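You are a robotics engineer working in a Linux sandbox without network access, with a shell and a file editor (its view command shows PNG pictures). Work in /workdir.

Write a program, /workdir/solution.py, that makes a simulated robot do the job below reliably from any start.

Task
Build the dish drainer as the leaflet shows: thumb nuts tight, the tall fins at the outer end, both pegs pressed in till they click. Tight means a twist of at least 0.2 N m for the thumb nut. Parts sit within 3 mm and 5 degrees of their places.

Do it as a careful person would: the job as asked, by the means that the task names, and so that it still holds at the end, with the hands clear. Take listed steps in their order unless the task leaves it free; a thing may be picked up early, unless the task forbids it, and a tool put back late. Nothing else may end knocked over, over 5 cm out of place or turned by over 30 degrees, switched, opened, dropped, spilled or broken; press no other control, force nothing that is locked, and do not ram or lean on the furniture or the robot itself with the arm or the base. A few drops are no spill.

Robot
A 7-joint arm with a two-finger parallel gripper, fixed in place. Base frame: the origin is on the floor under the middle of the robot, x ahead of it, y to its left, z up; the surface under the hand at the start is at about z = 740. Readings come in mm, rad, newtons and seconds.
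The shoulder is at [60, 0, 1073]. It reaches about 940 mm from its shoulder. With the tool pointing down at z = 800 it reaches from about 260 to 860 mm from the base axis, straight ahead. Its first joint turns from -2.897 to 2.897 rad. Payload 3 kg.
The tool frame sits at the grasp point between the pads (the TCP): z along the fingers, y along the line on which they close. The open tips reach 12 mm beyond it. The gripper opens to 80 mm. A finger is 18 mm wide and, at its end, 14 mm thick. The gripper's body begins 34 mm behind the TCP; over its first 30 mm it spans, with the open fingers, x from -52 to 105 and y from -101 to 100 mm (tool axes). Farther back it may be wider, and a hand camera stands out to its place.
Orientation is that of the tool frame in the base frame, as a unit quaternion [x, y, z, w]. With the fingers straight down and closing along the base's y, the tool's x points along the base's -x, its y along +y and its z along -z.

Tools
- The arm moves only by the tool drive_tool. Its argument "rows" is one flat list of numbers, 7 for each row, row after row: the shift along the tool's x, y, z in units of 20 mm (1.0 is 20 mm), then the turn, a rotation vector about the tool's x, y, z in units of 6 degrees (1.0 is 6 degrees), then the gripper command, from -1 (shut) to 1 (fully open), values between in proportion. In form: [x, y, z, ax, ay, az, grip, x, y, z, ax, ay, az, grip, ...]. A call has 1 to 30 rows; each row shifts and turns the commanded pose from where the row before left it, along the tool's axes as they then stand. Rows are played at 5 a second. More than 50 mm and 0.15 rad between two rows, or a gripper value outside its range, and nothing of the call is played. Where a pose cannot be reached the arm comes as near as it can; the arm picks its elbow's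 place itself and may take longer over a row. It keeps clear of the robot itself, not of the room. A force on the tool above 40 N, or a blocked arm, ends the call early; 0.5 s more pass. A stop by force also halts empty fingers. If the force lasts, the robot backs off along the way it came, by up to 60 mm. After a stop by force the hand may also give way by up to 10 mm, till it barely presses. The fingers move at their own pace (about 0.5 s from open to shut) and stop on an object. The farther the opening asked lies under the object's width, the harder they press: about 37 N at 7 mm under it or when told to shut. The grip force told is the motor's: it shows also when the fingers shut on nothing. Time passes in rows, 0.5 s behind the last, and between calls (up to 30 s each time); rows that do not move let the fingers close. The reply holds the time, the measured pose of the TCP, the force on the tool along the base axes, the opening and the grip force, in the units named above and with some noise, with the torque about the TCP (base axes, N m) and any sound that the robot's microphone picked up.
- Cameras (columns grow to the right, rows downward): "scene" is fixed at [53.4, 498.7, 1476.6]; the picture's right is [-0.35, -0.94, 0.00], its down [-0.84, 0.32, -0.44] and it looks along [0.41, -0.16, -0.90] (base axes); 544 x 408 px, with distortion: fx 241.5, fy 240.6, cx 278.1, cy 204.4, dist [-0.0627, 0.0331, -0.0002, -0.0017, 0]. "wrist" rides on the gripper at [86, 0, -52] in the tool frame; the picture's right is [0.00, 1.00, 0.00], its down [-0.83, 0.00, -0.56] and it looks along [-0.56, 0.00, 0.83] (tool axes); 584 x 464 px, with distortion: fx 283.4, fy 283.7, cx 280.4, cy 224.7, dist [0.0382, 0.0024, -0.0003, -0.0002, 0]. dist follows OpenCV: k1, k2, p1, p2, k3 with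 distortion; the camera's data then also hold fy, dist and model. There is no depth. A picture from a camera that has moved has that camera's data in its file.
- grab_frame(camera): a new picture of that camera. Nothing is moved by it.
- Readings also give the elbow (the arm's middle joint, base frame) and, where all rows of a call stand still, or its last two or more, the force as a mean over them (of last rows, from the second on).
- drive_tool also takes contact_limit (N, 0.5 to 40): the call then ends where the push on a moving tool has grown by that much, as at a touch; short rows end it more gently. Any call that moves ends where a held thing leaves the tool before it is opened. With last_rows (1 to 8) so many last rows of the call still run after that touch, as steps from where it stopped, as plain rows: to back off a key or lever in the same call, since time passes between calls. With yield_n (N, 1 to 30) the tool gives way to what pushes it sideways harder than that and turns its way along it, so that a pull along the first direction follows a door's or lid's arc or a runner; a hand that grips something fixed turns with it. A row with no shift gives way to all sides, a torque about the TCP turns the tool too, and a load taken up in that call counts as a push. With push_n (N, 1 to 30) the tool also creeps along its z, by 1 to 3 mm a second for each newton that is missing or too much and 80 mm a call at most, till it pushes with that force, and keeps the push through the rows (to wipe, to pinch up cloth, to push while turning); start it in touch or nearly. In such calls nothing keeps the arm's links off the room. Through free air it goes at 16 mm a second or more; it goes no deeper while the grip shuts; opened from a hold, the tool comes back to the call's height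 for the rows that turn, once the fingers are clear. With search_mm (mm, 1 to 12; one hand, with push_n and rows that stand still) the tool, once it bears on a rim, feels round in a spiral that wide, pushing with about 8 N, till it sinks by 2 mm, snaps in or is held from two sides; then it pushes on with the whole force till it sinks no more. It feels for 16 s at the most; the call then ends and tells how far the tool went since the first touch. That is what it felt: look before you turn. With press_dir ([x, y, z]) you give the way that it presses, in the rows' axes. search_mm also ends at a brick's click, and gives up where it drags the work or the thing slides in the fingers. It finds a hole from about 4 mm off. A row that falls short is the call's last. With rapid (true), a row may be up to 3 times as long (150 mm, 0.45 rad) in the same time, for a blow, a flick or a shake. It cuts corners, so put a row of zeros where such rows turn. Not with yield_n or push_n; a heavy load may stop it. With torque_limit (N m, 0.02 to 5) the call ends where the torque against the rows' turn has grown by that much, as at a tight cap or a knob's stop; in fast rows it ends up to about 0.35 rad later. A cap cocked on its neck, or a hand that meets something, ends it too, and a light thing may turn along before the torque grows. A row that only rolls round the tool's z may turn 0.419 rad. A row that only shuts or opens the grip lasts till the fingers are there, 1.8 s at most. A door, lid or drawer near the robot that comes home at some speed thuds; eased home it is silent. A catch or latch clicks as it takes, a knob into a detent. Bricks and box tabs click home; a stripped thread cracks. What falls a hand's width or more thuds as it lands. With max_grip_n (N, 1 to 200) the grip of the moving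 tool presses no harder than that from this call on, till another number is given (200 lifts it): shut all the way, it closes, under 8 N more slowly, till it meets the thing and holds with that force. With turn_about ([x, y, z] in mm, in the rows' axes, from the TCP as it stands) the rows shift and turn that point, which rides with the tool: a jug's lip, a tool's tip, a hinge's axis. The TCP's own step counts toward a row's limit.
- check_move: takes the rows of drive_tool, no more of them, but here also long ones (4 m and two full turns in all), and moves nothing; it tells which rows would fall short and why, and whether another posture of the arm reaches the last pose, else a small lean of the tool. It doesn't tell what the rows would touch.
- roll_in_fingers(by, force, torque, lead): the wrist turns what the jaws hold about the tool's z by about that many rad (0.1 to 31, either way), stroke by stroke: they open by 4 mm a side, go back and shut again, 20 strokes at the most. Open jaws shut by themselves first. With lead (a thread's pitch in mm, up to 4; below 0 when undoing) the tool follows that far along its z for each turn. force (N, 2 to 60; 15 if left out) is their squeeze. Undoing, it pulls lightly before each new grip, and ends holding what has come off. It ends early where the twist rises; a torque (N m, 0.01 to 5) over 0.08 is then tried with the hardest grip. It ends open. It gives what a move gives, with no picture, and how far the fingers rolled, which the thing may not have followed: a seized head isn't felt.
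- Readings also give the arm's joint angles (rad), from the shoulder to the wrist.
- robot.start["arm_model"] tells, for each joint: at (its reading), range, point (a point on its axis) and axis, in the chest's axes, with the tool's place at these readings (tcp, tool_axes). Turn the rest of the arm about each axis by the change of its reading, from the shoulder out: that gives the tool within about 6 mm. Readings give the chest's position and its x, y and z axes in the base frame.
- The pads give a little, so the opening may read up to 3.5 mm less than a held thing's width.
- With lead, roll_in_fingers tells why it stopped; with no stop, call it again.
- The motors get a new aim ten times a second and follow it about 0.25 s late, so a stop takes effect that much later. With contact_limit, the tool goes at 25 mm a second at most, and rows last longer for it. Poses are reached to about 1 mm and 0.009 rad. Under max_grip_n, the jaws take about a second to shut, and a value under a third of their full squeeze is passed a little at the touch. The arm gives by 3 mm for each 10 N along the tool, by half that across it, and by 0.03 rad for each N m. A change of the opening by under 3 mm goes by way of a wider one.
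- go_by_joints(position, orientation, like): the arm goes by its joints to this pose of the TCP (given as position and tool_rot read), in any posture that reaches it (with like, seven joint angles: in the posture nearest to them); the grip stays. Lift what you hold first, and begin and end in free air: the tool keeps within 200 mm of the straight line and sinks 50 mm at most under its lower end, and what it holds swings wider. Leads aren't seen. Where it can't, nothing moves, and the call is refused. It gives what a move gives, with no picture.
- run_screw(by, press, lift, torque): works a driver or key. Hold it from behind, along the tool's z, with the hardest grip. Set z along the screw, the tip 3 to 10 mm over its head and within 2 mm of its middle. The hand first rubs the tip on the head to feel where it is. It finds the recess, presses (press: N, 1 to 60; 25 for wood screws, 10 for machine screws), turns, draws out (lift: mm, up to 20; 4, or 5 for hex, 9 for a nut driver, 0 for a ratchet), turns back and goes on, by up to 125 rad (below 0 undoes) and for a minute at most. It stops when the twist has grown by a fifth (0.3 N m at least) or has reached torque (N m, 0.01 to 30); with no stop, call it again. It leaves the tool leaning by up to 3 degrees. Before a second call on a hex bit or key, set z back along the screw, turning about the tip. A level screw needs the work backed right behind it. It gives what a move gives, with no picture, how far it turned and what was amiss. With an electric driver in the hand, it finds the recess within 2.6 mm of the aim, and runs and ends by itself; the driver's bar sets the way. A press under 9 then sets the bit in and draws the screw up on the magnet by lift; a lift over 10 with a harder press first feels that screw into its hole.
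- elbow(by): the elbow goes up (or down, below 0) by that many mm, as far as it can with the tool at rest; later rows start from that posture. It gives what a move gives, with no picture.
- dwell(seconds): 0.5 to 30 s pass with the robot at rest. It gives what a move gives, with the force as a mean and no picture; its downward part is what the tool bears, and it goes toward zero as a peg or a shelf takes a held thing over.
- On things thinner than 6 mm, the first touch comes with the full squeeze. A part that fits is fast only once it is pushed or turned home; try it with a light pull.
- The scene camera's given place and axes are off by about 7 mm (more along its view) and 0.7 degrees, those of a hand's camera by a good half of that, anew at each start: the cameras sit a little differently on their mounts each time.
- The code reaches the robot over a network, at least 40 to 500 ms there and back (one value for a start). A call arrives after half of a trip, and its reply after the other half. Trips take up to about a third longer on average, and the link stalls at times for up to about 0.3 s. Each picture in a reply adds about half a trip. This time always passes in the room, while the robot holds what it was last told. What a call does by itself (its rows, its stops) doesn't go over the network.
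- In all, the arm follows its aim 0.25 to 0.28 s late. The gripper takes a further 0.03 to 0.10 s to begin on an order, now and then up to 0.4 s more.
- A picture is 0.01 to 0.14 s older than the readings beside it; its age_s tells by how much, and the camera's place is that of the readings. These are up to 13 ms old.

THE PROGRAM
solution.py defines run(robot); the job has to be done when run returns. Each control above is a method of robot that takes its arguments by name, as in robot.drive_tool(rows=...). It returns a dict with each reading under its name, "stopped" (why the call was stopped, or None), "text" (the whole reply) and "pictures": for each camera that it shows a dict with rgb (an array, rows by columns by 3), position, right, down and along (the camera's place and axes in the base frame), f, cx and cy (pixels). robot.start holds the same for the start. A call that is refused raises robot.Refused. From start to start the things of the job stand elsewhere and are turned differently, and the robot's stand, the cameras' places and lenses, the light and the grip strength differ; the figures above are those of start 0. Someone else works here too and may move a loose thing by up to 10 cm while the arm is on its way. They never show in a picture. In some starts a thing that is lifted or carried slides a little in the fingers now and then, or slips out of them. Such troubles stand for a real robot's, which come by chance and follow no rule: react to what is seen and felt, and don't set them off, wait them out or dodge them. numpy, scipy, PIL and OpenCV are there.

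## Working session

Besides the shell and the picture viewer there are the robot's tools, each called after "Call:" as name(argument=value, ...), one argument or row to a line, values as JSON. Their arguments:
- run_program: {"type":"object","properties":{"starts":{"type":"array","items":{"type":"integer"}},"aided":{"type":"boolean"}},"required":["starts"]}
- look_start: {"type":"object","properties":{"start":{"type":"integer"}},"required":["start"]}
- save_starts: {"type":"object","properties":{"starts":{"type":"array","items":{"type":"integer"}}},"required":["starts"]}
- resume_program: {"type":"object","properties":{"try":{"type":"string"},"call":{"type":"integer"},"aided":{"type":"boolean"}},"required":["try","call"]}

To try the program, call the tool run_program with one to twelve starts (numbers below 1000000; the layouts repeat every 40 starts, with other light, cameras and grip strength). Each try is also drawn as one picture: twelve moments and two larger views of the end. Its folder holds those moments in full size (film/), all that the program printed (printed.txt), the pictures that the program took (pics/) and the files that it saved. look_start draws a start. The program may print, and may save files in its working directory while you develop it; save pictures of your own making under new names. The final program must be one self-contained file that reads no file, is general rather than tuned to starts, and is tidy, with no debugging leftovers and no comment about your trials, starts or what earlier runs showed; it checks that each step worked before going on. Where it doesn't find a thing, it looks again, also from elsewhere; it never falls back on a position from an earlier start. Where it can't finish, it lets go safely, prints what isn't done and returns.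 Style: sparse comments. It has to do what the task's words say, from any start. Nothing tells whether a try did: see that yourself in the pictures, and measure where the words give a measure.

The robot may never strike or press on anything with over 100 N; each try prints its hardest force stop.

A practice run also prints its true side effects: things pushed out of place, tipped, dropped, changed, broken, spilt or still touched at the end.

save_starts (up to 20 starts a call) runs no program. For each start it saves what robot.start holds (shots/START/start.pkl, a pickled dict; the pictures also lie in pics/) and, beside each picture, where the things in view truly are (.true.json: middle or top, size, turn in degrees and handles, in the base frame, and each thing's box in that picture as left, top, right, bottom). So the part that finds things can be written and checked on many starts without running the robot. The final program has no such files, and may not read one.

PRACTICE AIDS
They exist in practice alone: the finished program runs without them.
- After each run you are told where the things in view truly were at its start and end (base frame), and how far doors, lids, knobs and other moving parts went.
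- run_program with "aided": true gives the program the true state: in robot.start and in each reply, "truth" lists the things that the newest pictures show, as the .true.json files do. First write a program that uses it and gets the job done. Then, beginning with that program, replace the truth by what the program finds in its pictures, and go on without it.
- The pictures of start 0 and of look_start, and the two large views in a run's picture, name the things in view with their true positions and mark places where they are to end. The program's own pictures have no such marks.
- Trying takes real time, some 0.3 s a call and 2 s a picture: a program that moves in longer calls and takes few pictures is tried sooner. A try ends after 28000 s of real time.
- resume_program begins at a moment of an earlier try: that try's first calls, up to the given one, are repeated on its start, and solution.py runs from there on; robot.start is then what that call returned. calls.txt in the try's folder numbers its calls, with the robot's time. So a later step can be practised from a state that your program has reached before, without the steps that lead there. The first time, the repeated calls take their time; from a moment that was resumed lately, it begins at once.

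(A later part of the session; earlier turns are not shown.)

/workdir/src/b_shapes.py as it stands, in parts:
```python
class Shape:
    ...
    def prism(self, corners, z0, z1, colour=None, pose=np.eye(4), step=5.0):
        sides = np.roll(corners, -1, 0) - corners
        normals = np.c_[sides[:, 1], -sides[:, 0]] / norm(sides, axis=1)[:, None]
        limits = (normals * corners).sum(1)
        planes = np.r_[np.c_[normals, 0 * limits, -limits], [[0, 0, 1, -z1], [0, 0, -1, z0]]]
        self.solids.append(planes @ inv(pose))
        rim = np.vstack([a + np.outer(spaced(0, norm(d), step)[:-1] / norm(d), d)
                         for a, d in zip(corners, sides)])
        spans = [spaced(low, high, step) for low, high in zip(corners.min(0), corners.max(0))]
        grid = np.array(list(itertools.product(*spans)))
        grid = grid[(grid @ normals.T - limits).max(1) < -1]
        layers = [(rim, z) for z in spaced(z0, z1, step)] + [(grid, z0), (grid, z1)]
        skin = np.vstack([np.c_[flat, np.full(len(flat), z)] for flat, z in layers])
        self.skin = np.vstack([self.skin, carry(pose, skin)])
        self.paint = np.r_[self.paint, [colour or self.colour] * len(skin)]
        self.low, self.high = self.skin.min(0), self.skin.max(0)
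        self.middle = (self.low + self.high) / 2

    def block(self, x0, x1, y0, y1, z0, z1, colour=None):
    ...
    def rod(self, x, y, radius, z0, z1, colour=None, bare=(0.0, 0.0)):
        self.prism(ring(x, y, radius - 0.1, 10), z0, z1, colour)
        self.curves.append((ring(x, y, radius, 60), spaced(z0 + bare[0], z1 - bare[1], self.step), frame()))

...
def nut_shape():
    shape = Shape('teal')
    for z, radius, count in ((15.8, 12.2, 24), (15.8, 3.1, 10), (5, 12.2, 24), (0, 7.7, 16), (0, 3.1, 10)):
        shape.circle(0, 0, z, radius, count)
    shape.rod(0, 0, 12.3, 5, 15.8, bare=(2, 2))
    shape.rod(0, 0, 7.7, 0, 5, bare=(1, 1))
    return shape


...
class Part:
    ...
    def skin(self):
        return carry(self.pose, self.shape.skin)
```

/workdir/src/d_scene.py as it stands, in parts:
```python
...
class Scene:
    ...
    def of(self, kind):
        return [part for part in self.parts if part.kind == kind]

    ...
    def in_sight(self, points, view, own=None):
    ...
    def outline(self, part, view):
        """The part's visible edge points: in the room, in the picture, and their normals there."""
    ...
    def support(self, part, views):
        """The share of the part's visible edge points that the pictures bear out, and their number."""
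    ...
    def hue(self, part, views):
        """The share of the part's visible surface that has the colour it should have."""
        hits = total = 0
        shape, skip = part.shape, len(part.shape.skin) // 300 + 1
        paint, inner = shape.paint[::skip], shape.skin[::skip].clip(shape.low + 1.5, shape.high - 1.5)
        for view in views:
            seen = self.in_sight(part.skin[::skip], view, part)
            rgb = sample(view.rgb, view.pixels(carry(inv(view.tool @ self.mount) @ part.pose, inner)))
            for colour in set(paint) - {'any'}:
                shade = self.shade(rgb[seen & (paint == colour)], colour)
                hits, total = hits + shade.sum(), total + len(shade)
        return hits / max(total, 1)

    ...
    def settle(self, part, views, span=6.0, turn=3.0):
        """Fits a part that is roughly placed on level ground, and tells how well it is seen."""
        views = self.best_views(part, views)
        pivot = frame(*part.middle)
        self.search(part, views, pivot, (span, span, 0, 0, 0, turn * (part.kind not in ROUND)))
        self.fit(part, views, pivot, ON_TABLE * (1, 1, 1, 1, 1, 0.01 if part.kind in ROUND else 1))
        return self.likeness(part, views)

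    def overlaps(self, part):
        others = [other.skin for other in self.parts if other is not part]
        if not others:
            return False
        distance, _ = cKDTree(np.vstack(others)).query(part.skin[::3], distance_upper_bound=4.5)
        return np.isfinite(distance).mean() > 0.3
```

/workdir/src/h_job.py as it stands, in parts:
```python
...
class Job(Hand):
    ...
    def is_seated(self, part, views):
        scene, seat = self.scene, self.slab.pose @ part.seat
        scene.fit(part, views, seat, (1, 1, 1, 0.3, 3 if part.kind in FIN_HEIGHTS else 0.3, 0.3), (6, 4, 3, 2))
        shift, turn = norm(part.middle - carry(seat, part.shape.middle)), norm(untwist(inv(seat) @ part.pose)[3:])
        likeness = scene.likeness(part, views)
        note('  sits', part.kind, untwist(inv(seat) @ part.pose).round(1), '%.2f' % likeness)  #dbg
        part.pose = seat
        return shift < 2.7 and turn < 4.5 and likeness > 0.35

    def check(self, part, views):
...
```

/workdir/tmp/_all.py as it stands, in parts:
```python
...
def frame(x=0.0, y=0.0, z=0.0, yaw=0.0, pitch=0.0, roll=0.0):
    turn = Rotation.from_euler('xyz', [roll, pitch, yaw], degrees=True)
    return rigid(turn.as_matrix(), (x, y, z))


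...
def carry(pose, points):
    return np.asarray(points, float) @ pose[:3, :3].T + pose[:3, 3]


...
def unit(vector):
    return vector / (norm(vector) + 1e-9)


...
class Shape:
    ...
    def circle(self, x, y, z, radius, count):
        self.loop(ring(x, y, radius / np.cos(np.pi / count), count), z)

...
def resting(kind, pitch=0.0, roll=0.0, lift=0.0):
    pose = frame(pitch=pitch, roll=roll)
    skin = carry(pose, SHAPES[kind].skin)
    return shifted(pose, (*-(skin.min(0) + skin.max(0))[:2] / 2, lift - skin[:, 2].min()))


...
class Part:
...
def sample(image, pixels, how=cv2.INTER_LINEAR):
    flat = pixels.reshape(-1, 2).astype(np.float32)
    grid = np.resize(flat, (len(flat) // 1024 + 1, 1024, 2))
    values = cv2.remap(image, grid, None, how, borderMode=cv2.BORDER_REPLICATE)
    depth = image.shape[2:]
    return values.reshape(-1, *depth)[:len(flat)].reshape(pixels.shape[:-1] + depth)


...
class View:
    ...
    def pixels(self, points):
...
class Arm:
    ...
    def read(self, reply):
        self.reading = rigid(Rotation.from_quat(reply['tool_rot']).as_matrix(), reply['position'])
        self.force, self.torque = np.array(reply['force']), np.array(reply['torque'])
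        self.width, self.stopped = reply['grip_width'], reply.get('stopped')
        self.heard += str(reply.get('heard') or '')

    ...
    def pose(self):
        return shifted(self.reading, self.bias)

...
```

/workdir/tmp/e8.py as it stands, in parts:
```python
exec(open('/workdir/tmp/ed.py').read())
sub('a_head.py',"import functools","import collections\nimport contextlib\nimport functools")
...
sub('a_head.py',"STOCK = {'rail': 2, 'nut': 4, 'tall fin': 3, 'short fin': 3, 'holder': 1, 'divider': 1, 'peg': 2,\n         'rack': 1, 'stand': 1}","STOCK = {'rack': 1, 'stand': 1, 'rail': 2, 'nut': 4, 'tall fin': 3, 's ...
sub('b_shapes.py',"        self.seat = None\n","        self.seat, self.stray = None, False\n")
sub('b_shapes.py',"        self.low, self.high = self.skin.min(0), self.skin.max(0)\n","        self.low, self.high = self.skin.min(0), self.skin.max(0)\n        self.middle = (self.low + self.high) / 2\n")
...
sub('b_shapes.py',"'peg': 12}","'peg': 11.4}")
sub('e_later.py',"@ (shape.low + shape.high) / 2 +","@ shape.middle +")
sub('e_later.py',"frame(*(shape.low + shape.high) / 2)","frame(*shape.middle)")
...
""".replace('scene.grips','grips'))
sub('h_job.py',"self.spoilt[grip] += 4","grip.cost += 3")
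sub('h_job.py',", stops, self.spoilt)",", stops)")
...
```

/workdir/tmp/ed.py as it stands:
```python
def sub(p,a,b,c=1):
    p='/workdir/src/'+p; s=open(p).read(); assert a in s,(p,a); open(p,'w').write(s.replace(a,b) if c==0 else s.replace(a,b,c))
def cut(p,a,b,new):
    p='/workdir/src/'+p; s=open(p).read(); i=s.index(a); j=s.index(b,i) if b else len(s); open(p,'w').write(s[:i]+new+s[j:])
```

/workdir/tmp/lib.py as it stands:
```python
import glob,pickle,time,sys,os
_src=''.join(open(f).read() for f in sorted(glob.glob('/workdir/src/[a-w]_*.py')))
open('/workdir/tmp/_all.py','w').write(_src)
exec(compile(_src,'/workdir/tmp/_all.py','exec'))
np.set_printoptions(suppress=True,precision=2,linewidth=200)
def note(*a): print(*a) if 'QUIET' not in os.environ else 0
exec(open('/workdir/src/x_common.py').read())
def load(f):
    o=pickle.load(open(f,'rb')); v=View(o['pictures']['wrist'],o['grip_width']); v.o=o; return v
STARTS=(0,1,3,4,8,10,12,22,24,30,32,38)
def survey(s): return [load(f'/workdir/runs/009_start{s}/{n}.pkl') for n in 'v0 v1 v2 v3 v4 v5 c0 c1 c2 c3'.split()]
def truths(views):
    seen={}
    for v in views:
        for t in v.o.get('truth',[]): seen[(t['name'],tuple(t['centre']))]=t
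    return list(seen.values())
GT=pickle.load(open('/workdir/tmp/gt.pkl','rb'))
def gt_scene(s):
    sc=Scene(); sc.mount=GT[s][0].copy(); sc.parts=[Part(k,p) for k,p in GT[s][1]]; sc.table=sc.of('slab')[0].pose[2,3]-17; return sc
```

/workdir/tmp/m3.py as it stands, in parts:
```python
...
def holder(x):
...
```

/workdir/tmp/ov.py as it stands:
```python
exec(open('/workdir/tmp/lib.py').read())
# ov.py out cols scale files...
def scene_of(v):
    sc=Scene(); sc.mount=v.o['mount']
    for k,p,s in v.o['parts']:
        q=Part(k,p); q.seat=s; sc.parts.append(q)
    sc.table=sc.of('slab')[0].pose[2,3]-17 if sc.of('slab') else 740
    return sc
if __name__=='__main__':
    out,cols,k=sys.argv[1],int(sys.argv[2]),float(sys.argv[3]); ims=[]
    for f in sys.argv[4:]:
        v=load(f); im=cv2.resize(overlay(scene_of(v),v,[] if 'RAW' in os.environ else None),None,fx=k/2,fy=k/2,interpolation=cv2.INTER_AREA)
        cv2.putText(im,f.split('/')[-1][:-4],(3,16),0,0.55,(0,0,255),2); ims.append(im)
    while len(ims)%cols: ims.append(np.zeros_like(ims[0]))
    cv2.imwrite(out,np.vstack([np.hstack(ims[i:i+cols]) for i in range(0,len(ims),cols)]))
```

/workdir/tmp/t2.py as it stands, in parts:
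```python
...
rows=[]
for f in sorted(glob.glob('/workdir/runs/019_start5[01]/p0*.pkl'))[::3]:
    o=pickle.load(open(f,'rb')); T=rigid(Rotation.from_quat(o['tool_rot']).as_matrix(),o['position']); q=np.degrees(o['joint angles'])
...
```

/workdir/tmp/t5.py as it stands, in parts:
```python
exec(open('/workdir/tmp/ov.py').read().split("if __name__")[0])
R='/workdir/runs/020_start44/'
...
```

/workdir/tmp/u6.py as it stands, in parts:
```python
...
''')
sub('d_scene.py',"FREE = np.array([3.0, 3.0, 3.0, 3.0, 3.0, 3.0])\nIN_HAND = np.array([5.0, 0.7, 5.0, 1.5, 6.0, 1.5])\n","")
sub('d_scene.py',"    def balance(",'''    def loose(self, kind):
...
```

```bash
cd /workdir; for d in runs/021*; do echo "$d $(ls $d | wc -l) $(tail -1 $d/log.txt | cut -c1-100)"; done; ls -la --time-style=full-iso runs/021_start56 | tail -8; cat runs/021_start56/printed.txt; python3 tmp/sm.py 021
```

```text
runs/021_start56 53  599   slab [-0.4 -0.2 -0. ] 0.96 51
runs/021_start57 106  719   fallen divider [741. 126. 810.] up [ 2.4 -0.2  9.7] 0.50 0.35
runs/021_start58 72  691   SETBACK the tall fin slipped out of the fingers
runs/021_start59 105  732   slab [ 0.1 -0.1  0. ] 0.96 120
runs/021_start60 92  732   down [ 0.6 -0.1  0. ] [ 0.2 -1.1  0.5] in row 8: the force on the tool 
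runs/021_start61 94  743   to None [454. 159. 740.] up [0. 0. 1.] tool [40.  8. -9.]
runs/021_start62 67  651   width 9.6 [-0.1 -0.1  0.2] [-0.4 -0.1 -1.1  0.1 -0.1  0. ] None
runs/021_start63 114  802   slab [-0.   0.2 -0. ] 0.90 168
runs/021_start64 84  713   [p0401]
runs/021_start65 99  736   to holder [737. 244. 822.] up [0. 0. 1.] tool [125. -54. -38.]
runs/021_start66 106  719   down [1.1 0.4 7.7] [-0.3  0.5  0.4] in row 3: the force on the tool 
runs/021_start67 74  661   fallen tall fin [274. 653. 796.] up [ 0.  0. 10.] 0.94 0.77
-rw-r--r--  1 agent agent 820403 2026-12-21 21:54:09.433849744 +0000 p0327.pkl
-rw-r--r--  1 agent agent 820403 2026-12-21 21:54:14.160494644 +0000 p0329.pkl
-rw-r--r--  1 agent agent 820403 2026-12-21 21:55:00.052449192 +0000 p0331.pkl
-rw-r--r--  1 agent agent 820403 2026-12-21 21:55:14.772048114 +0000 p0333.pkl
-rw-r--r--  1 agent agent 820404 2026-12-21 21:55:29.885906575 +0000 p0340.pkl
drwxr-xr-x  2 agent agent   4096 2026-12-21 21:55:29.827622164 +0000 pics
-rw-r--r--  1 agent agent    141 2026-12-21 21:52:48.090202842 +0000 printed.txt
-rw-r--r--  1 agent agent  93561 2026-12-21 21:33:38.610223162 +0000 solution.py
Trying again: the rail slipped out of the fingers.
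Trying again: something has been moved.
Trying again: the nut slipped out of the fingers.
== 021_start56 599   slab [-0.4 -0.2 -0. ] 0.96 51
   rail  024 83 drop [267.5 291.3 833.7]
   rail  044  116 fallen rail [267 291 751] up [0 0 10] 0.92 0.98
   rail  048  127 GONE rail [267 291.3 750.8]
   rail  061  162 fallen rail [304 215 751] up [0 0 10] 0.94 0.99
   nut  311 545 drop [600.5 20.9 782.5]
   nut  329  574 fallen nut [602 21 748] up [0 0 10] 0.95 1.08
== 021_start57 719   fallen divider [741. 126. 810.] up [ 2.4 -0.2  9.7] 0.50 0.35
   nut  114 229 drop [652.5 86.6 858.1]
   nut  134  257 fallen nut [657 88 748] up [0 0 10] 0.95 1.10
   tall fi 193 362 drop [301.9 716.9 923.2]
   tall fi 213  387 fallen tall fin [304 722 804] up [-0.1 -2.8 9.6] 0.91 0.82
   short f 253 463 drop [376.5 715.5 919 ]
   short f 273  488 fallen short fin [377 716 779] up [0 0 10] 0.89 0.74
   holder  311  554 seen 0.87 [-0.2 3.5 -0.1 0 0 0.3]
   holder  313 566 drop [817.6 231 867.4]
   holder  332  597 fallen holder [821 231 781] up [ 0 0 -10] 0.88 1.10
   holder  334  610 seen 0.71 [-0.8 4 0.1 0 0 -0.2]
   holder  336  619 to None [644 41 790] up [1 0 0] tool [-95 78 -7]
   holder  353  649 seen 0.43 [-0.1 1.3 -4 0.8 0 0 ]
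   holder  355  652 seen 0.45 [0 -0.8 -0.3 -0.6 0 0 ]
   divider 375 707 drop [748 117.9 911 ]
   divider 388  719 fallen divider [741 126 810] up [ 2.4 -0.2 9.7] 0.50 0.35
== 021_start58 691   SETBACK the tall fin slipped out of the fingers
   rail  024 84 drop [144.5 370.7 813.7]
   rail  043  119 fallen rail [144 371 752] up [0 0 10] 0.98 1.07
   rail  065  164 GONE rail [345 211.5 751.4]
   rail  078  195 fallen rail [370 159 752] up [ 0 0 10] 0.95 1.04
   rail  082 220 drop [390.4 186.8 833.6]
   rail  102  250 fallen rail [391 187 761] up [-0.8 -0.4 10 ] 0.95 1.01
   tall fi 357 690 drop [275.7 653.3 924.4]
== 021_start59 732   slab [ 0.1 -0.1  0. ] 0.96 120
   nut  113 244 drop [431.4 474.7 833.4]
   nut  133  272 fallen nut [450 493 768] up [-5.8 0 -8.2] 0.57 0.46
   nut  135  287 seen 0.51 [-3.5 0.8 2.5 0 0 0 ]
   nut  137  291 GONE nut [454 494 767.5]
   nut  150  324 fallen nut [450 494 768] up [-4.9 0 -8.7] 0.55 0.44
   nut  152  342 seen 0.50 [-3.6 -0.6 1.9 0 0 0 ]
   nut  154  346 seen 0.43 [ 2.7 0.3 -1.5 0 0 0 ]
   nut  154  354 SETBACK the nut could not be picked up
   nut  170  381 fallen nut [451 493 766] up [ 0 0 -10] 0.89 0.93
   nut  174  408 to None [597 95 756] up [0 0 -1] tool [20 0 -0]
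   nut  189  432 seen 0.87 [0 -3.7 0 0 0 0 ]
   nut  191  444 to None [523 170 757] up [ 1 0 -0.3] tool [10 -8 48]
   nut  197  448 in hand 0.68 -> 0.82 [-2 0 0.8 0 -0.4 0 ]
   nut  216  487 fallen nut [521 166 753] up [-10 0 -0] 0.83 0.69
   nut  220  512 to None [518 167 743] up [-0.3 0 1 ] tool [10 -8 48]
   nut  226  516 in hand 0.74 -> 0.88 [-0.2 0 -1.1 0 1.7 0 ]
   nut  245  556 fallen nut [521 170 748] up [0 0 10] 0.94 1.07
   short f 321 686 drop [327.3 642 838.6]
   short f 339  713 fallen short fin [328 642 780] up [ 0 0 10] 0.89 0.69
== 021_start60 732   down [ 0.6 -0.1  0. ] [ 0.2 -1.1  0.5] in row 8: the force on the tool
   rail  024 90 drop [348.7 221.2 783.4]
   rail  042  122 fallen rail [350 220 751] up [ 0 0 10] 0.97 1.07
   rail  052  151 in hand 0.72 -> 0.88 [0.1 0.1 0.3 0 0.2 0.1]
   rail  064 186 drop [258.8 483.7 884.3]
   rail  084  221 fallen rail [178 473 750] up [ 0 -10 0] 0.94 1.13
   rail  088  249 to None [319 219 856] up [1 0 0] tool [ 81 77 -12]
   short f 255 579 drop [150.7 678.8 837.7]
   short f 273  607 fallen short fin [150 680 779] up [ 0 0 10] 0.94 0.77
== 021_start61 743   to None [454. 159. 740.] up [0. 0. 1.] tool [40.  8. -9.]
   rail  041 130 drop [517.8 135.9 813.4]
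   rail  060  164 fallen rail [517 136 751] up [ 0 0 10] 0.97 1.06
   nut  122 327 drop [259.8 500.6 832.7]
   nut  142  359 fallen nut [260 501 748] up [0 0 10] 0.95 1.09
   nut  152  384 in hand 0.14 -> 0.95 [ 0.5 0 3.4 0 -1.1 0 ]
   nut  170  425 in hand 0.56 -> 0.86 [-0.5 0 2.4 0 1.1 0 ]
   tall fi 182 458 drop [247.5 605.1 925.6]
   tall fi 202  485 fallen tall fin [248 604 812] up [0 0 10] 0.94 0.82
   tall fi 212  507 in hand 0.58 -> 0.85 [-6.7 0 4.7 0.1 4.8 -0.1]
   tall fi 226 560 drop [200.6 630.7 974.9]
   tall fi 246  587 fallen tall fin [201 633 796] up [0 0 10] 0.89 0.80
   short f 286 679 drop [292.5 571.9 944.6]
   short f 306  707 fallen short fin [289 578 761] up [8.5 0 5.3] 0.97 0.95
   short f 312  722 move holder [6, 6, 6, 6, 6]
   holder  316  743 to None [454 159 740] up [0 0 1] tool [40 8 -9]
== 021_start62 651   width 9.6 [-0.1 -0.1  0.2] [-0.4 -0.1 -1.1  0.1 -0.1  0. ] None
   rail  041 112 drop [471.9 278.1 833.9]
   rail  061  141 fallen rail [471 278 751] up [ 0 0 10] 0.98 1.07
   tall fi 342  550 in hand 0.55 -> 0.97 [-0.5 0 8.5 0 0.3 0 ]
== 021_start63 802   slab [-0.   0.2 -0. ] 0.90 168
   nut  115 269 drop [377.5 526.9 834 ]
   nut  135  299 fallen nut [404 556 766] up [ 0 0 -10] 0.92 0.96
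   nut  139  319 seen 0.50 [-1.4 -0.6 0 0 0 0 ]
   nut  139  327 to None [220 511 756] up [ 1 0 -0.3] tool [ 47 -36 33]
   nut  145  331 in hand 0.67 -> 0.88 [-0.9 0 1.7 0 -0.3 0 ]
   nut  164  373 fallen nut [225 510 752] up [-10 0 -0] 0.86 0.72
   nut  168  398 to None [222 507 742] up [-0.3 0 1 ] tool [ 48 -36 33]
   nut  193  443 fallen nut [223 508 748] up [0 0 10] 0.94 1.04
   tall fi 215 494 drop [357.1 686.4 878.4]
   tall fi 234  523 fallen tall fin [358 686 795] up [0 0 10] 0.91 0.68
   tall fi 274 602 drop [333.7 670.1 975.5]
   tall fi 294  630 fallen tall fin [325 653 806] up [ 0.4 -3.3 9.4] 0.90 0.80
   short f 316 677 drop [387.6 670.2 837.5]
   short f 334  706 fallen short fin [388 670 779] up [ 0 0 10] 0.92 0.74
   short f 356 753 drop [296.8 717.3 838 ]
   short f 374  782 fallen short fin [292 709 780] up [0 0 10] 0.91 0.73
== 021_start64 713   [p0401]
   nut  200 367 drop [757.6 -3.9 812.9]
   nut  219  397 fallen nut [758 -4 748] up [0 0 10] 0.93 0.98
   nut  242 452 drop [179.6 503.1 833.9]
   nut  262  481 fallen nut [178 503 764] up [0 0 10] 0.92 0.79
   tall fi 302 557 drop [289.6 618.3 926.3]
   tall fi 322  580 fallen tall fin [289 619 788] up [0 0 10] 0.95 0.96
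   tall fi 345 623 drop [221.7 698.7 868.3]
   tall fi 363  648 fallen tall fin [222 697 795] up [ 0 0 10] 0.93 0.76
   tall fi 385 695 drop [243.6 694.1 975.9]
   tall fi 399  705 fallen tall fin [244 694 811] up [0 0 10] 0.91 0.71
== 021_start65 736   to holder [737. 244. 822.] up [0. 0. 1.] tool [125. -54. -38.]
   rail  024 84 SLIP [172.9 356.5 783.7]
   rail  041  121 fallen rail [172 358 751] up [0 0 10] 0.94 1.00
   rail  065  185 SETBACK the rail could not be picked up
   rail  081  215 fallen rail [363 191 751] up [ 0 0 10] 0.98 1.06
   nut  139 344 SLIP [267.6 430.8 833 ]
   nut  157  375 fallen nut [165 458 748] up [0 0 10] 0.95 1.06
   tall fi 215 491 drop [237.8 675.5 973 ]
   tall fi 235  519 fallen tall fin [238 676 811] up [0 0 10] 0.90 0.72
   short f 296 649 drop [287.6 638.9 944.5]
   short f 316  676 fallen short fin [262 670 769] up [-10 0 -0] 0.96 0.82
   short f 320  697 to None [111 541 745] up [-1 0 0] tool [155 0 0]
   short f 337  736 to holder [737 244 822] up [0 0 1] tool [125 -54 -38]
== 021_start66 719   down [1.1 0.4 7.7] [-0.3  0.5  0.4] in row 3: the force on the tool
   rail  044 122 drop [394.8 207.7 813.9]
   rail  063  155 fallen rail [395 208 752] up [0 0 10] 0.89 0.95
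   nut  142 304 drop [543.6 107.9 783.6]
   nut  160  329 fallen nut [544 108 748] up [0 0 10] 0.85 0.92
   tall fi 200 401 drop [227.1 721.6 973.4]
   tall fi 220  426 fallen tall fin [227 719 796] up [0 0 10] 0.91 0.77
   tall fi 230  444 in hand 0.59 -> 0.96 [ 0 0.1 3.3 0 -0.2 0.1]
   short f 258  487 seen 1.00 [-0.5 -3.9 0 0 0 0.9]
   short f 279 530 drop [269 682.8 944.2]
   short f 299  555 fallen short fin [218 689 765] up [-9.5 -3.1 -0.2] 0.82 0.78
   short f 305  571 move holder [6, 6, 6, 6, 6]
   holder  309  588 to None [119 557 741] up [0 0 1] tool [66 0 -0]
   short f 327  625 to holder [ 89 574 823] up [0 0 1] tool [ 64 38 -18]
   short f 333  630 in hand 0.84 -> 1.00 [-3.9 0 4.9 0 -6.5 0 ]
   short f 342  643 seen 0.89 [ 6.2 0.6 0 0 0 -0.4]
== 021_start67 661   fallen tall fin [274. 653. 796.] up [ 0.  0. 10.] 0.94 0.77
   rail  042 112 drop [505.1 314.9 833.8]
   rail  062  145 fallen rail [519 256 750] up [ 0 10 -0] 0.96 1.11
   rail  066  172 to None [347 339 856] up [-1 0 0] tool [ 99 -89 -15]
   nut  104 244 SLIP [484.9 462.6 832 ]
   nut  122  271 fallen nut [393 497 765] up [0 0 10] 0.91 0.98
   nut  292  526 in hand 0.72 -> 0.93 [-0.5 0 1.2 0 1.2 0 ]
   tall fi 323 582 drop [294 626.8 899.5]
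   tall fi 342  606 fallen tall fin [295 627 796] up [ 0 0 10] 0.95 0.78
   tall fi 364 651 drop [273.3 655.7 924.7]
   tall fi 378  661 fallen tall fin [274 653 796] up [ 0 0 10] 0.94 0.77
```

```bash
cd /workdir; R=runs/021_start57; awk '$1>=554' $R/log.txt | cut -c1-140 | grep -v '\[p0'; python3 - <<'E'
import pickle
for n in (332,334,353,388):
    o=pickle.load(open(f'/workdir/runs/021_start57/p{n:04d}.pkl','rb'))
    print(n,[{k:t[k] for k in t if k not in('box','handles')} for t in o['truth'] if 'cutlery' in t['name']])
E
python3 tmp/ov.py tmp/o1.png 3 0.8 $R/p0328.pkl $R/p0332.pkl $R/p0334.pkl $R/p0353.pkl $R/p0355.pkl $R/p0388.pkl
```

```text
 554   seen 0.87 [-0.2  3.5 -0.1 -0.   0.   0.3]
 556   seen 0.80 [ 0.1 -0.1 -0.1 -0.   0.  -0.2]
 560   width 57.9 [ 0.5  0.1 -0.3] [-0.3 -0.8 -0.1  0.3  0.2 -0.1] None
 563   to slab [643. 278. 757.] up [0. 0. 1.] tool [109.  -0.  -0.]
 564   DROPPED [818. 231. 867.]
 566   LOST [817.6 231.  867.4] the held thing left the tool thudthud
 567   SETBACK the holder slipped out of the fingers
 580   fallen holder [818. 230. 781.] up [-0.  0. 10.] 0.86 1.11
 597   fallen holder [821. 231. 781.] up [  0.   0. -10.] 0.88 1.10
 597 plan 1
 597 pick holder [820.9 231.4 781.3] w 58 at [-0.  0. 12.] tool [84. 12. -1.] cost 1
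 610   seen 0.71 [-0.8  4.   0.1  0.  -0.  -0.2]
 612   seen 0.81 [-0.2 -0.1  0.3 -0.  -0.  -0.1]
 616   width 57.7 [-0.1 -0.2  0.3] [-0.2  0.  -0.1 -0.1  0.  -0.2] None
 619   to None [644.  41. 790.] up [1. 0. 0.] tool [-95.  78.  -7.]
 630   in hand 0.73 [ 0.1 -0.   0.   0.  -0.3  0. ]
 630   in hand 0.63 [ 0.2 -0.  -0.   0.  -0.4 -0. ]
 636   down [-0.3 -0.3 -0.6] [-0.3  0.9  0.7] in row 6: the force on the tool 
 640 pick holder [644.3  82.1 790.3] w 58 at [25.  0. 70.] tool [ 79. -77.  15.] cost 3
 649   seen 0.43 [-0.1  1.3 -4.   0.8 -0.   0. ]
 652   seen 0.45 [-0.  -0.8 -0.3 -0.6 -0.  -0. ]
 656   width 58.2 [ 0.4 -0.4 -0.4] [ 0.8  1.2  0.9  0.3 -0.   0.2] None
 659   to slab [643. 278. 757.] up [0. 0. 1.] tool [111.  11.   4.]
 664   in hand 0.52 [-0.4 -0.  -0.2  0.  -1.3  0. ]
 664   in hand 0.51 [-0.5  0.  -2.6 -0.   0.2  0. ]
 664   slab [ 0.2  0.7 -0. ] 0.94 161
 669   down [0.2 0.2 6.6] [-0.1  0.2  1. ] in row 6: the force on the tool 
 671   down [0.3 0.3 6.6] [0.5 0.5 0. ] in row 3: the force on the tool 
 688   search
 688   down [-1.8  0.7 -2.4] [-0.1 -0.3 -0.5] in row 5: it sank and bears agai
 692   slab [-0.2  0.1 -0. ] 0.96 174
 692   sits holder [ 0.4 -1.2 -0.8  0.1  0.  -0.1] 0.54
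 692 pick divider [747.2 115.3 809.3] w 5 at [ 0.  0. 94.] tool [29.  0.  0.] cost 0
 696   seen 0.89 [-0.1 -0.1 -0.  -0.   0.   0.1]
 698   seen 0.85 [-0.4  1.6 -0.   0.  -0.   0.1]
 702   width 4.7 [0.5 0.4 0.5] [ 0.2  0.2 -1.2  0.4  0.   0.1] None
 705   to slab [643. 278. 761.] up [0. 0. 1.] tool [19.  0.  0.]
 706   DROPPED [748. 118. 911.]
 707   LOST [748.  117.9 911. ] the held thing left the tool thudthud
 708   SETBACK the divider slipped out of the fingers
 719   fallen divider [741. 126. 810.] up [ 2.4 -0.2  9.7] 0.50 0.35
332 [{'name': 'cutlery holder', 'centre': [818.0, 232.0, 781.0], 'size': [100.0, 58.0, 82.0], 'yaw': 101.0, 'tilt': 0, 'foot_top_z': [740.0, 822.0]}, {'name': 'cutlery divider', 'centre': [748.0, 117.0, 809.0], 'size': [5.0, 50.0, 102.0], 'yaw': -51.0, 'tilt': 0, 'foot_top_z': [758.0, 860.0]}]
334 [{'name': 'cutlery holder', 'centre': [818.0, 232.0, 781.0], 'size': [100.0, 58.0, 82.0], 'yaw': 101.0, 'tilt': 0, 'foot_top_z': [740.0, 822.0]}, {'name': 'cutlery divider', 'centre': [748.0, 117.0, 809.0], 'size': [5.0, 50.0, 102.0], 'yaw': -51.0, 'tilt': 0, 'foot_top_z': [758.0, 860.0]}]
353 [{'name': 'cutlery holder', 'centre': [645.0, 82.0, 790.0], 'size': [100.0, 58.0, 82.0], 'yaw': 90.0, 'tilt': 90, 'foot_top_z': [740.0, 840.0]}, {'name': 'cutlery divider', 'centre': [748.0, 117.0, 809.0], 'size': [5.0, 50.0, 102.0], 'yaw': -51.0, 'tilt': 0, 'foot_top_z': [758.0, 860.0]}]
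388 [{'name': 'cutlery holder', 'centre': [643.0, 279.0, 798.0], 'size': [100.0, 58.0, 82.0], 'yaw': 135.0, 'tilt': 180, 'foot_top_z': [757.0, 839.0]}, {'name': 'cutlery divider', 'centre': [749.0, 118.0, 809.0], 'size': [5.0, 50.0, 102.0], 'yaw': -51.0, 'tilt': 0, 'foot_top_z': [758.0, 860.0]}]
```

View /workdir/tmp/o1.png

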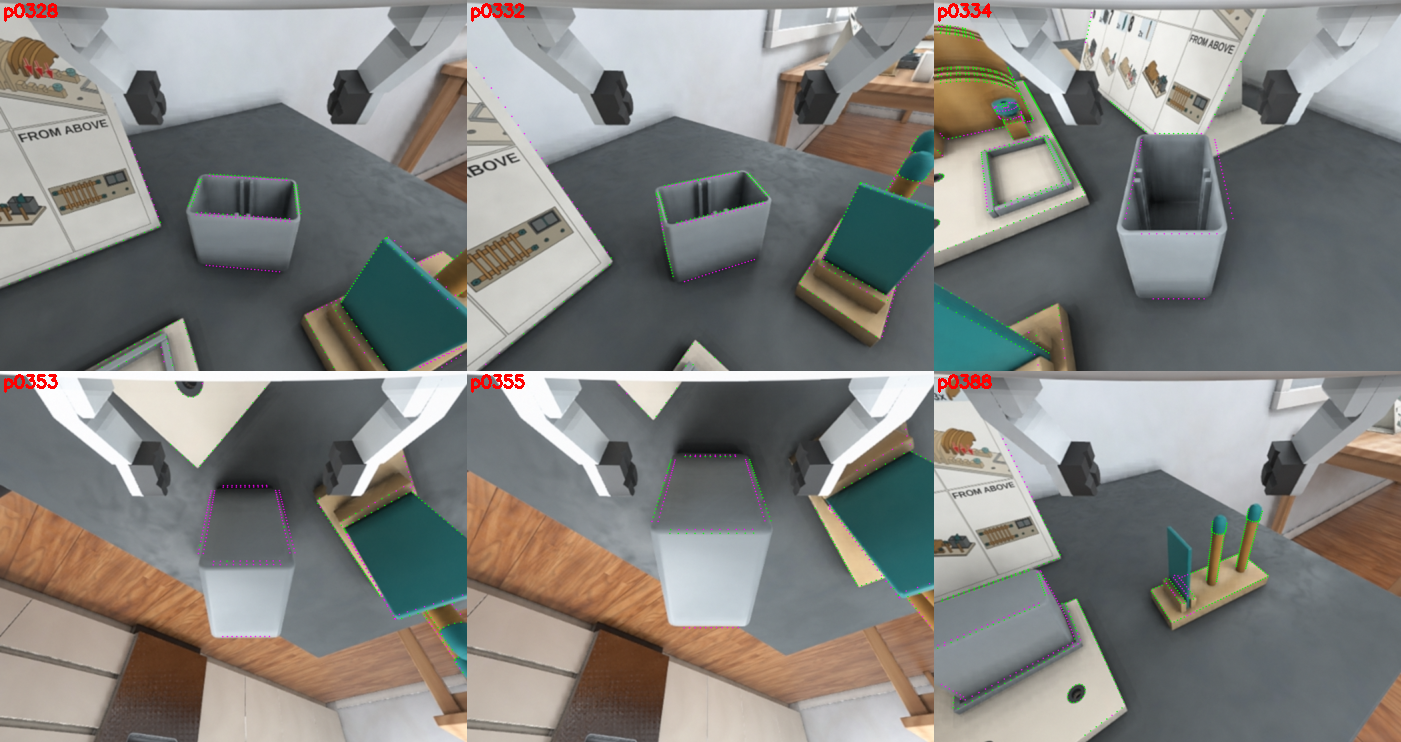

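```bash
cd /workdir; cat > tmp/ft.py <<'E'
import sys,glob,re,pickle,numpy as np
K={'rail':'notched rail','tall fin':'tall plate fin','short fin':'short plate fin','holder':'cutlery holder','divider':'cutlery divider','peg':'drying peg','nut':'thumb nut'}
nums=lambda s:[float(x) for x in re.findall(r'-?\d+\.?\d*',s)]
n=0
for d in sorted(sum([glob.glob('/workdir/runs/%s*'%a) for a in sys.argv[1:]],[])):
    L=open(d+'/log.txt').read().splitlines()
    for i,l in enumerate(L):
        if '[p' in l: pic=l.split('[')[1][:5]
        if ' fallen ' in l:
            kind=l.split('fallen ')[1].split(' [')[0]; v=nums(l[l.index('['):]); T=[t for t in pickle.load(open(f'{d}/{pic}.pkl','rb')).get('truth',[]) if t['name']==K[kind]]
            if not T: print(d[-7:],pic,l,'no truth'); continue
            t=min(T,key=lambda t:np.linalg.norm(np.array(t['centre'])-v[:3])); e=np.array(t['centre'])-v[:3]; tilt=np.degrees(np.arccos(np.clip(v[5]/10,-1,1))); n+=1
            if abs(e).max()>2.5 or (abs(tilt-t['tilt'])>7 and not(kind=='divider' and abs(180-tilt-t['tilt'])<7)): print(d[-7:],pic,re.sub(' +',' ',l),'err',e,'true tilt',t['tilt'])
print(n)
E
python3 tmp/ft.py 021
cat > tmp/t6.py <<'E'
exec(open('/workdir/tmp/ov.py').read().split("if __name__")[0])
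def ends(sc,p,v):
    out=[]
    for z in (83,-1):
        pts=carry(p.pose,[(x,y,z) for x in range(-40,41,5) for y in range(-20,21,5)]); seen=sc.in_sight(pts,v,p); cam=v.tool@sc.mount
        face=abs(unit(cam[:3,3]-pts.mean(0))@p.pose[:3,2])
        if seen.mean()>0.4:
            g=sample(v.rgb,v.pixels(carry(inv(cam),pts[seen]))).mean(1); out.append('%s face %.1f cv %.2f'%('open' if z>0 else 'shut',face,g.std()/g.mean()))
    return out
for d in sorted(glob.glob('/workdir/runs/02[01]*')):
    fs=sorted(glob.glob(d+'/p0*.pkl')); r=[]
    if d.endswith('57'): fs=[f for f in fs if int(f[-8:-4])>333]
    for f in fs[10::1 if d.endswith('57') else 3]:
        v=load(f); sc=scene_of(v)
        for p in sc.of('holder'):
            if norm(p.middle-v.tool[:3,3])<420: r+=[(f[-7:-4]+' ' if d.endswith('57') else '')+e for e in ends(sc,p,v)]
    print(d[-7:],r if d.endswith('57') else sorted(x[10:].replace(' cv ','/') for x in r))
E
OMP_NUM_THREADS=1 python3 tmp/t6.py
```

```text
start57 p0332  597 fallen holder [821. 231. 781.] up [ 0. 0. -10.] 0.88 1.10 err [-3.  1.  0.] true tilt 0
start57 p0388  719 fallen divider [741. 126. 810.] up [ 2.4 -0.2 9.7] 0.50 0.35 err [ 8. -8. -1.] true tilt 0
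start59 p0127  254 fallen nut [450. 493. 767.] up [-6.1 0. -7.9] 0.68 0.61 err [ 1. -1. -2.] true tilt 180
start59 p0133  272 fallen nut [450. 493. 768.] up [-5.8 0. -8.2] 0.57 0.46 err [ 1. -1. -3.] true tilt 180
start59 p0144  306 fallen nut [453. 493. 765.] up [-3.3 0. 9.5] 0.85 0.77 err [-2. -1.  0.] true tilt 180
start59 p0150  324 fallen nut [450. 494. 768.] up [-4.9 -0. -8.7] 0.55 0.44 err [ 1. -2. -3.] true tilt 180
start60 p0078  199 fallen rail [177. 472. 752.] up [-0. 9.9 -1.3] 0.77 0.89 err [ 0.  2. -2.] true tilt 90
start63 p0129  280 fallen nut [404. 558. 766.] up [-4.6 -0. -8.9] 0.68 0.57 err [ 1. -1. -1.] true tilt 180
99
start44 ['0.4/0.33']
start46 ['0.4/0.22', '0.7/0.33', '0.8/0.42', '0.9/0.37', '0.9/0.48']
start56 []
start57 ['386 open face 0.6 cv 0.03', '388 open face 0.6 cv 0.03']
start58 []
start59 []
start60 ['0.9/0.50']
start61 ['0.1/0.16', '0.5/0.30']
start62 ['0.3/0.21', '0.3/0.32', '0.7/0.36']
start63 ['0.3/0.19']
start64 ['0.4/0.20', '0.4/0.21', '0.6/0.26']
start65 []
start66 ['0.6/0.50', '0.7/0.39', '0.8/0.55', '0.9/0.68']
start67 []
```

```bash
cd /workdir; cat > tmp/t7.py <<'E'
exec(open('/workdir/tmp/ov.py').read().split("if __name__")[0])
ims=[]
for d,ns,c0 in (('021_start59',(129,131,133,135,166,170),(451,492,765)),('021_start63',(131,133,135,137,139,141),(405,557,765))):
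    V=[load(f'/workdir/runs/{d}/p{n:04d}.pkl') for n in ns if os.path.exists(f'/workdir/runs/{d}/p{n:04d}.pkl')]; sc=scene_of(V[0]); sc.tint=V[0].o['tint']
    sc.parts=[p for p in sc.parts if not(p.kind=='nut' and norm(p.middle-c0)<30)]
    p=Part('nut',frame(c0[0],c0[1],sc.table+17)@resting('nut',180)); print(sc.settle(p,V[:3],3),p.middle,sc.support(p,V[:3]),sc.hue(p,V[:3]))
    for v in (V+V)[:6]:
        cam=inv(v.tool@sc.mount); c=v.pixels(carry(cam,p.middle)); h=int(283*22/norm(carry(cam,p.middle))); k=120/h
        im=cv2.warpAffine(v.rgb[:,:,::-1].astype(np.uint8),np.float32([[k,0,k*(h-c[0])],[0,k,k*(h-c[1])]]),(240,240),flags=cv2.INTER_CUBIC); im=(255*(im/255)**0.7).astype(np.uint8)
        raw=im.copy()
        for q in sc.outline(p,v)[1]: cv2.circle(im,tuple(map(round,(q-c+h)*k)),1,(0,0,255),-1)
        ims.append(np.vstack([raw[::-1,::-1],im[::-1,::-1]]))
cv2.imwrite('/workdir/tmp/o1.png',np.vstack([np.hstack(ims[:6]),np.hstack(ims[6:])]))
E
OMP_NUM_THREADS=1 python3 tmp/t7.py
```

```text
0.8941176470588236 [451.2  493.44 765.47] (np.float64(0.8941176470588236), 170) 0.95954734
0.9176470588235294 [404.27 556.32 764.95] (np.float64(0.9176470588235294), 170) 0.96992266
```

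View /workdir/tmp/o1.png

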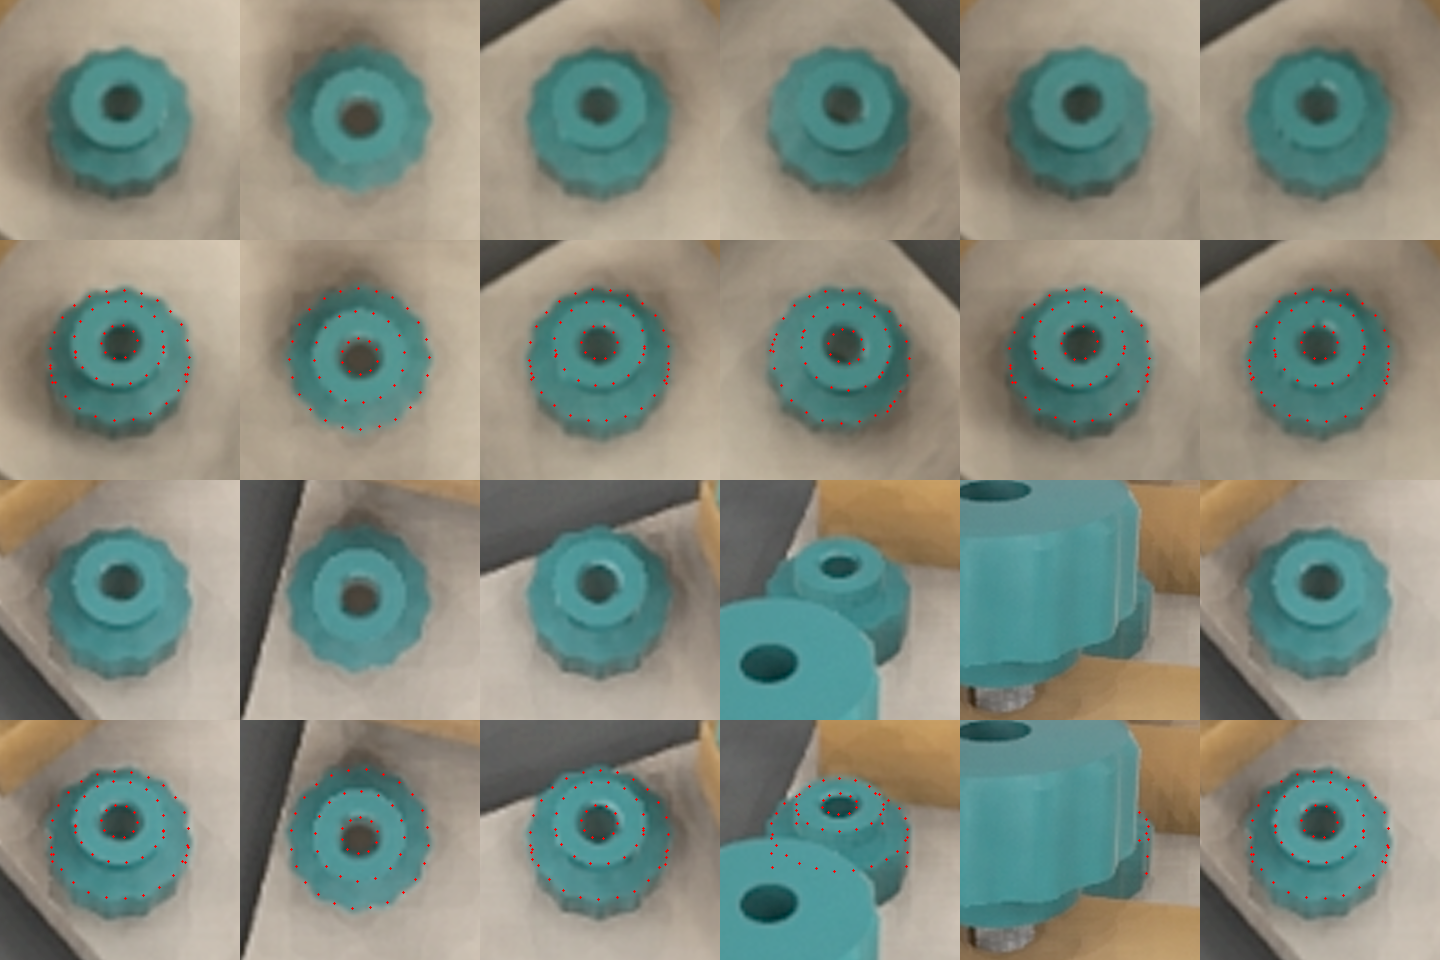

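```bash
cd /workdir; python3 - <<'E'
exec(open('tmp/ed.py').read())
sub('b_shapes.py',"        self.middle = (self.low + self.high) / 2\n","        self.middle, self.inner = (self.low + self.high) / 2, self.skin.clip(self.low + 2, self.high - 2)\n")
sub('d_scene.py',"paint, inner = shape.paint[::skip], shape.skin[::skip].clip(shape.low + 1.5, shape.high - 1.5)","paint, inner = shape.paint[::skip], shape.inner[::skip]")
cut('d_scene.py',"    def overlaps(self, part):",None,'''    def overlaps(self, part):
        points = carry(part.pose, part.shape.inner[::3])
        inside = np.zeros(len(points), bool)
        for other in self.parts:
            local = carry(inv(other.pose), points)
            for planes in other.shape.solids:
                inside |= (local @ planes[:, :3].T + planes[:, 3]).max(1) < 0.5
        return inside.mean() > 0.2

    def is_reversed(self, holder, views):
        """Whether the holder's ends are mixed up: the open one shows light and shade, the base is plain."""
        votes = 0.0
        for view, (z, sign) in itertools.product(views, ((83, -1), (-1, 1))):
            points = carry(holder.pose, [(x, y, z) for x in range(-40, 41, 5) for y in range(-20, 21, 5)])
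            camera, seen = view.tool @ self.mount, self.in_sight(points, view, holder)
            if seen.mean() > 0.3:
                grey = sample(view.rgb, view.pixels(carry(inv(camera), points[seen]))).mean(1)
                facing = abs(unit(camera[:3, 3] - points.mean(0)) @ holder.pose[:3, 2])
                votes += sign * facing * np.clip(grey.std() / grey.mean() - 0.12, -0.1, 0.1)
        return votes > 0


''')
sub('e_later.py',"            likeness = scene.likeness(part, views)\n","""            if kind == 'holder' and scene.is_reversed(part, views):
                part.pose = part.pose @ frame(z=82, roll=180)
            likeness = scene.likeness(part, views)
""")
sub('h_job.py',"        return shift < 2.7 and turn < 4.5 and likeness > 0.35\n","""        if part.kind == 'holder' and scene.is_reversed(part, views):
            return False
        return shift < 2.7 and turn < 4.5 and likeness > 0.35
""")
sub('b_shapes.py',"(0, 7.7, 16)","(0, 7.9, 16)"); sub('b_shapes.py',"shape.rod(0, 0, 7.7, 0, 5","shape.rod(0, 0, 7.9, 0, 5")
E
for d in runs/021*; do grep -q EXTRA $d/log.txt && { echo $d; grep twist $d/log.txt | awk '{printf "%s ",$3}'; echo; grep -E "EXTRA" $d/log.txt | awk '{printf "%s/%s/%s ",$3,$4,$5}'; echo; grep HEARD $d/log.txt | grep -v thud; }; done; cat tmp/t4.py
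```

```text
runs/021_start56
0.04 0.07 0.06 0.22 0.23 0.14 0.12 0.17 0.17 0.25 0.2 0.24 0.19 0.12 0.11 0.16 0.13 0.04 0.02 0.19 0.24 0.19 0.22 0.18 0.16 0.11 0.14 0.06 0.01 0.21 0.28 0.17 0.17 0.23 0.18 0.13 0.11 0.12 0.04 0.1 0.22 0.21 0.14 0.12 0.19 0.08 0.04 0.16 0.11 0.06 0.17 0.26 0.14 0.14 0.16 0.15 0.06 0.11 0.01 0.06 0.14 0.29 
0.23/0.1/0.2 0.22/0.04/0.14 0.1/0.02/0.11 0.09/-0.02/0.06 0.13/0.09/-0.03 0.04/-0.02/-0.1 0.11/0.07/-0.11 -0.08/-0.11/-0.02 0.15/0.02/0.14 0.23/0.18/0.12 0.18/0.11/0.17 0.2/0.1/0.12 
runs/021_start58
0.01 0.11 0.09 0.17 0.1 0.09 0.07 0.13 0.04 0.05 0.11 0.19 0.13 0.32 
0.36/0.03/0.19 0.31/0.03/0.07 0.19/0.11/0.12 0.26/0.06/-0.01 0.15/0.14/-0.04 0.05/0.06/0.07 0.16/0.02/0.12 0.04/0.07/-0.16 0.13/0.0/-0.01 -0.01/-0.1/0.05 0.27/-0.05/0.04 0.31/0.16/0.24 
runs/021_start62
0.08 0.04 0.1 0.06 -0.03 -0.06 0.13 0.07 0.13 0.08 0.18 0.35 
0.23/0.01/0.2 0.13/0.13/0.22 0.13/0.12/0.13 0.08/0.05/0.14 0.08/0.25/0.11 0.22/-0.02/0.09 0.12/-0.08/0.08 0.08/0.02/-0.03 -0.04/-0.03/-0.05 0.08/-0.06/0.0 0.19/0.25/0.11 0.27/0.05/0.05 
runs/021_start64
0.03 0.1 0.03 0.1 -0.02 0.12 0.08 0.15 0.19 0.22 0.3 
0.16/0.21/0.16 0.27/0.27/0.19 0.32/0.03/0.17 0.45/0.25/0.22 0.27/0.36/0.05 0.13/0.1/0.01 0.4/0.24/0.12 0.16/0.05/0.02 0.11/0.16/-0.09 0.23/-0.07/-0.11 0.19/-0.07/-0.13 0.07/-0.18/-0.14 
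runs/021_start67
0.1 0.1 0.21 0.2 0.21 0.2 0.12 0.12 0.16 0.01 0.02 0.21 0.24 0.19 0.33 
0.35/0.24/0.3 0.43/0.23/0.15 0.09/0.14/0.13 0.22/0.02/-0.02 0.11/0.01/-0.02 0.18/0.2/0.17 0.22/0.06/0.1 0.02/-0.06/0.06 0.07/0.08/0.07 0.09/-0.1/0.08 0.16/0.21/0.17 0.36/-0.03/0.14 
__name__='x'; exec(open('/workdir/tmp/ov.py').read()); V=1
kind=sys.argv[1]; vs=[load(f) for f in sys.argv[2:]]; sc=scene_of(vs[0]); sc.tint=vs[0].o['tint']
c=np.mean([(v.tool@sc.mount@frame(z=310))[:3,3] for v in vs],0); t=time.time()
p,l=spot_fallen(sc,vs,kind,c,190); print(time.time()-t)
cv2.imwrite('tmp/o1.png',np.hstack([cv2.resize(overlay(sc,v,[p]),None,fx=.5,fy=.5,interpolation=cv2.INTER_AREA) for v in vs]))
```

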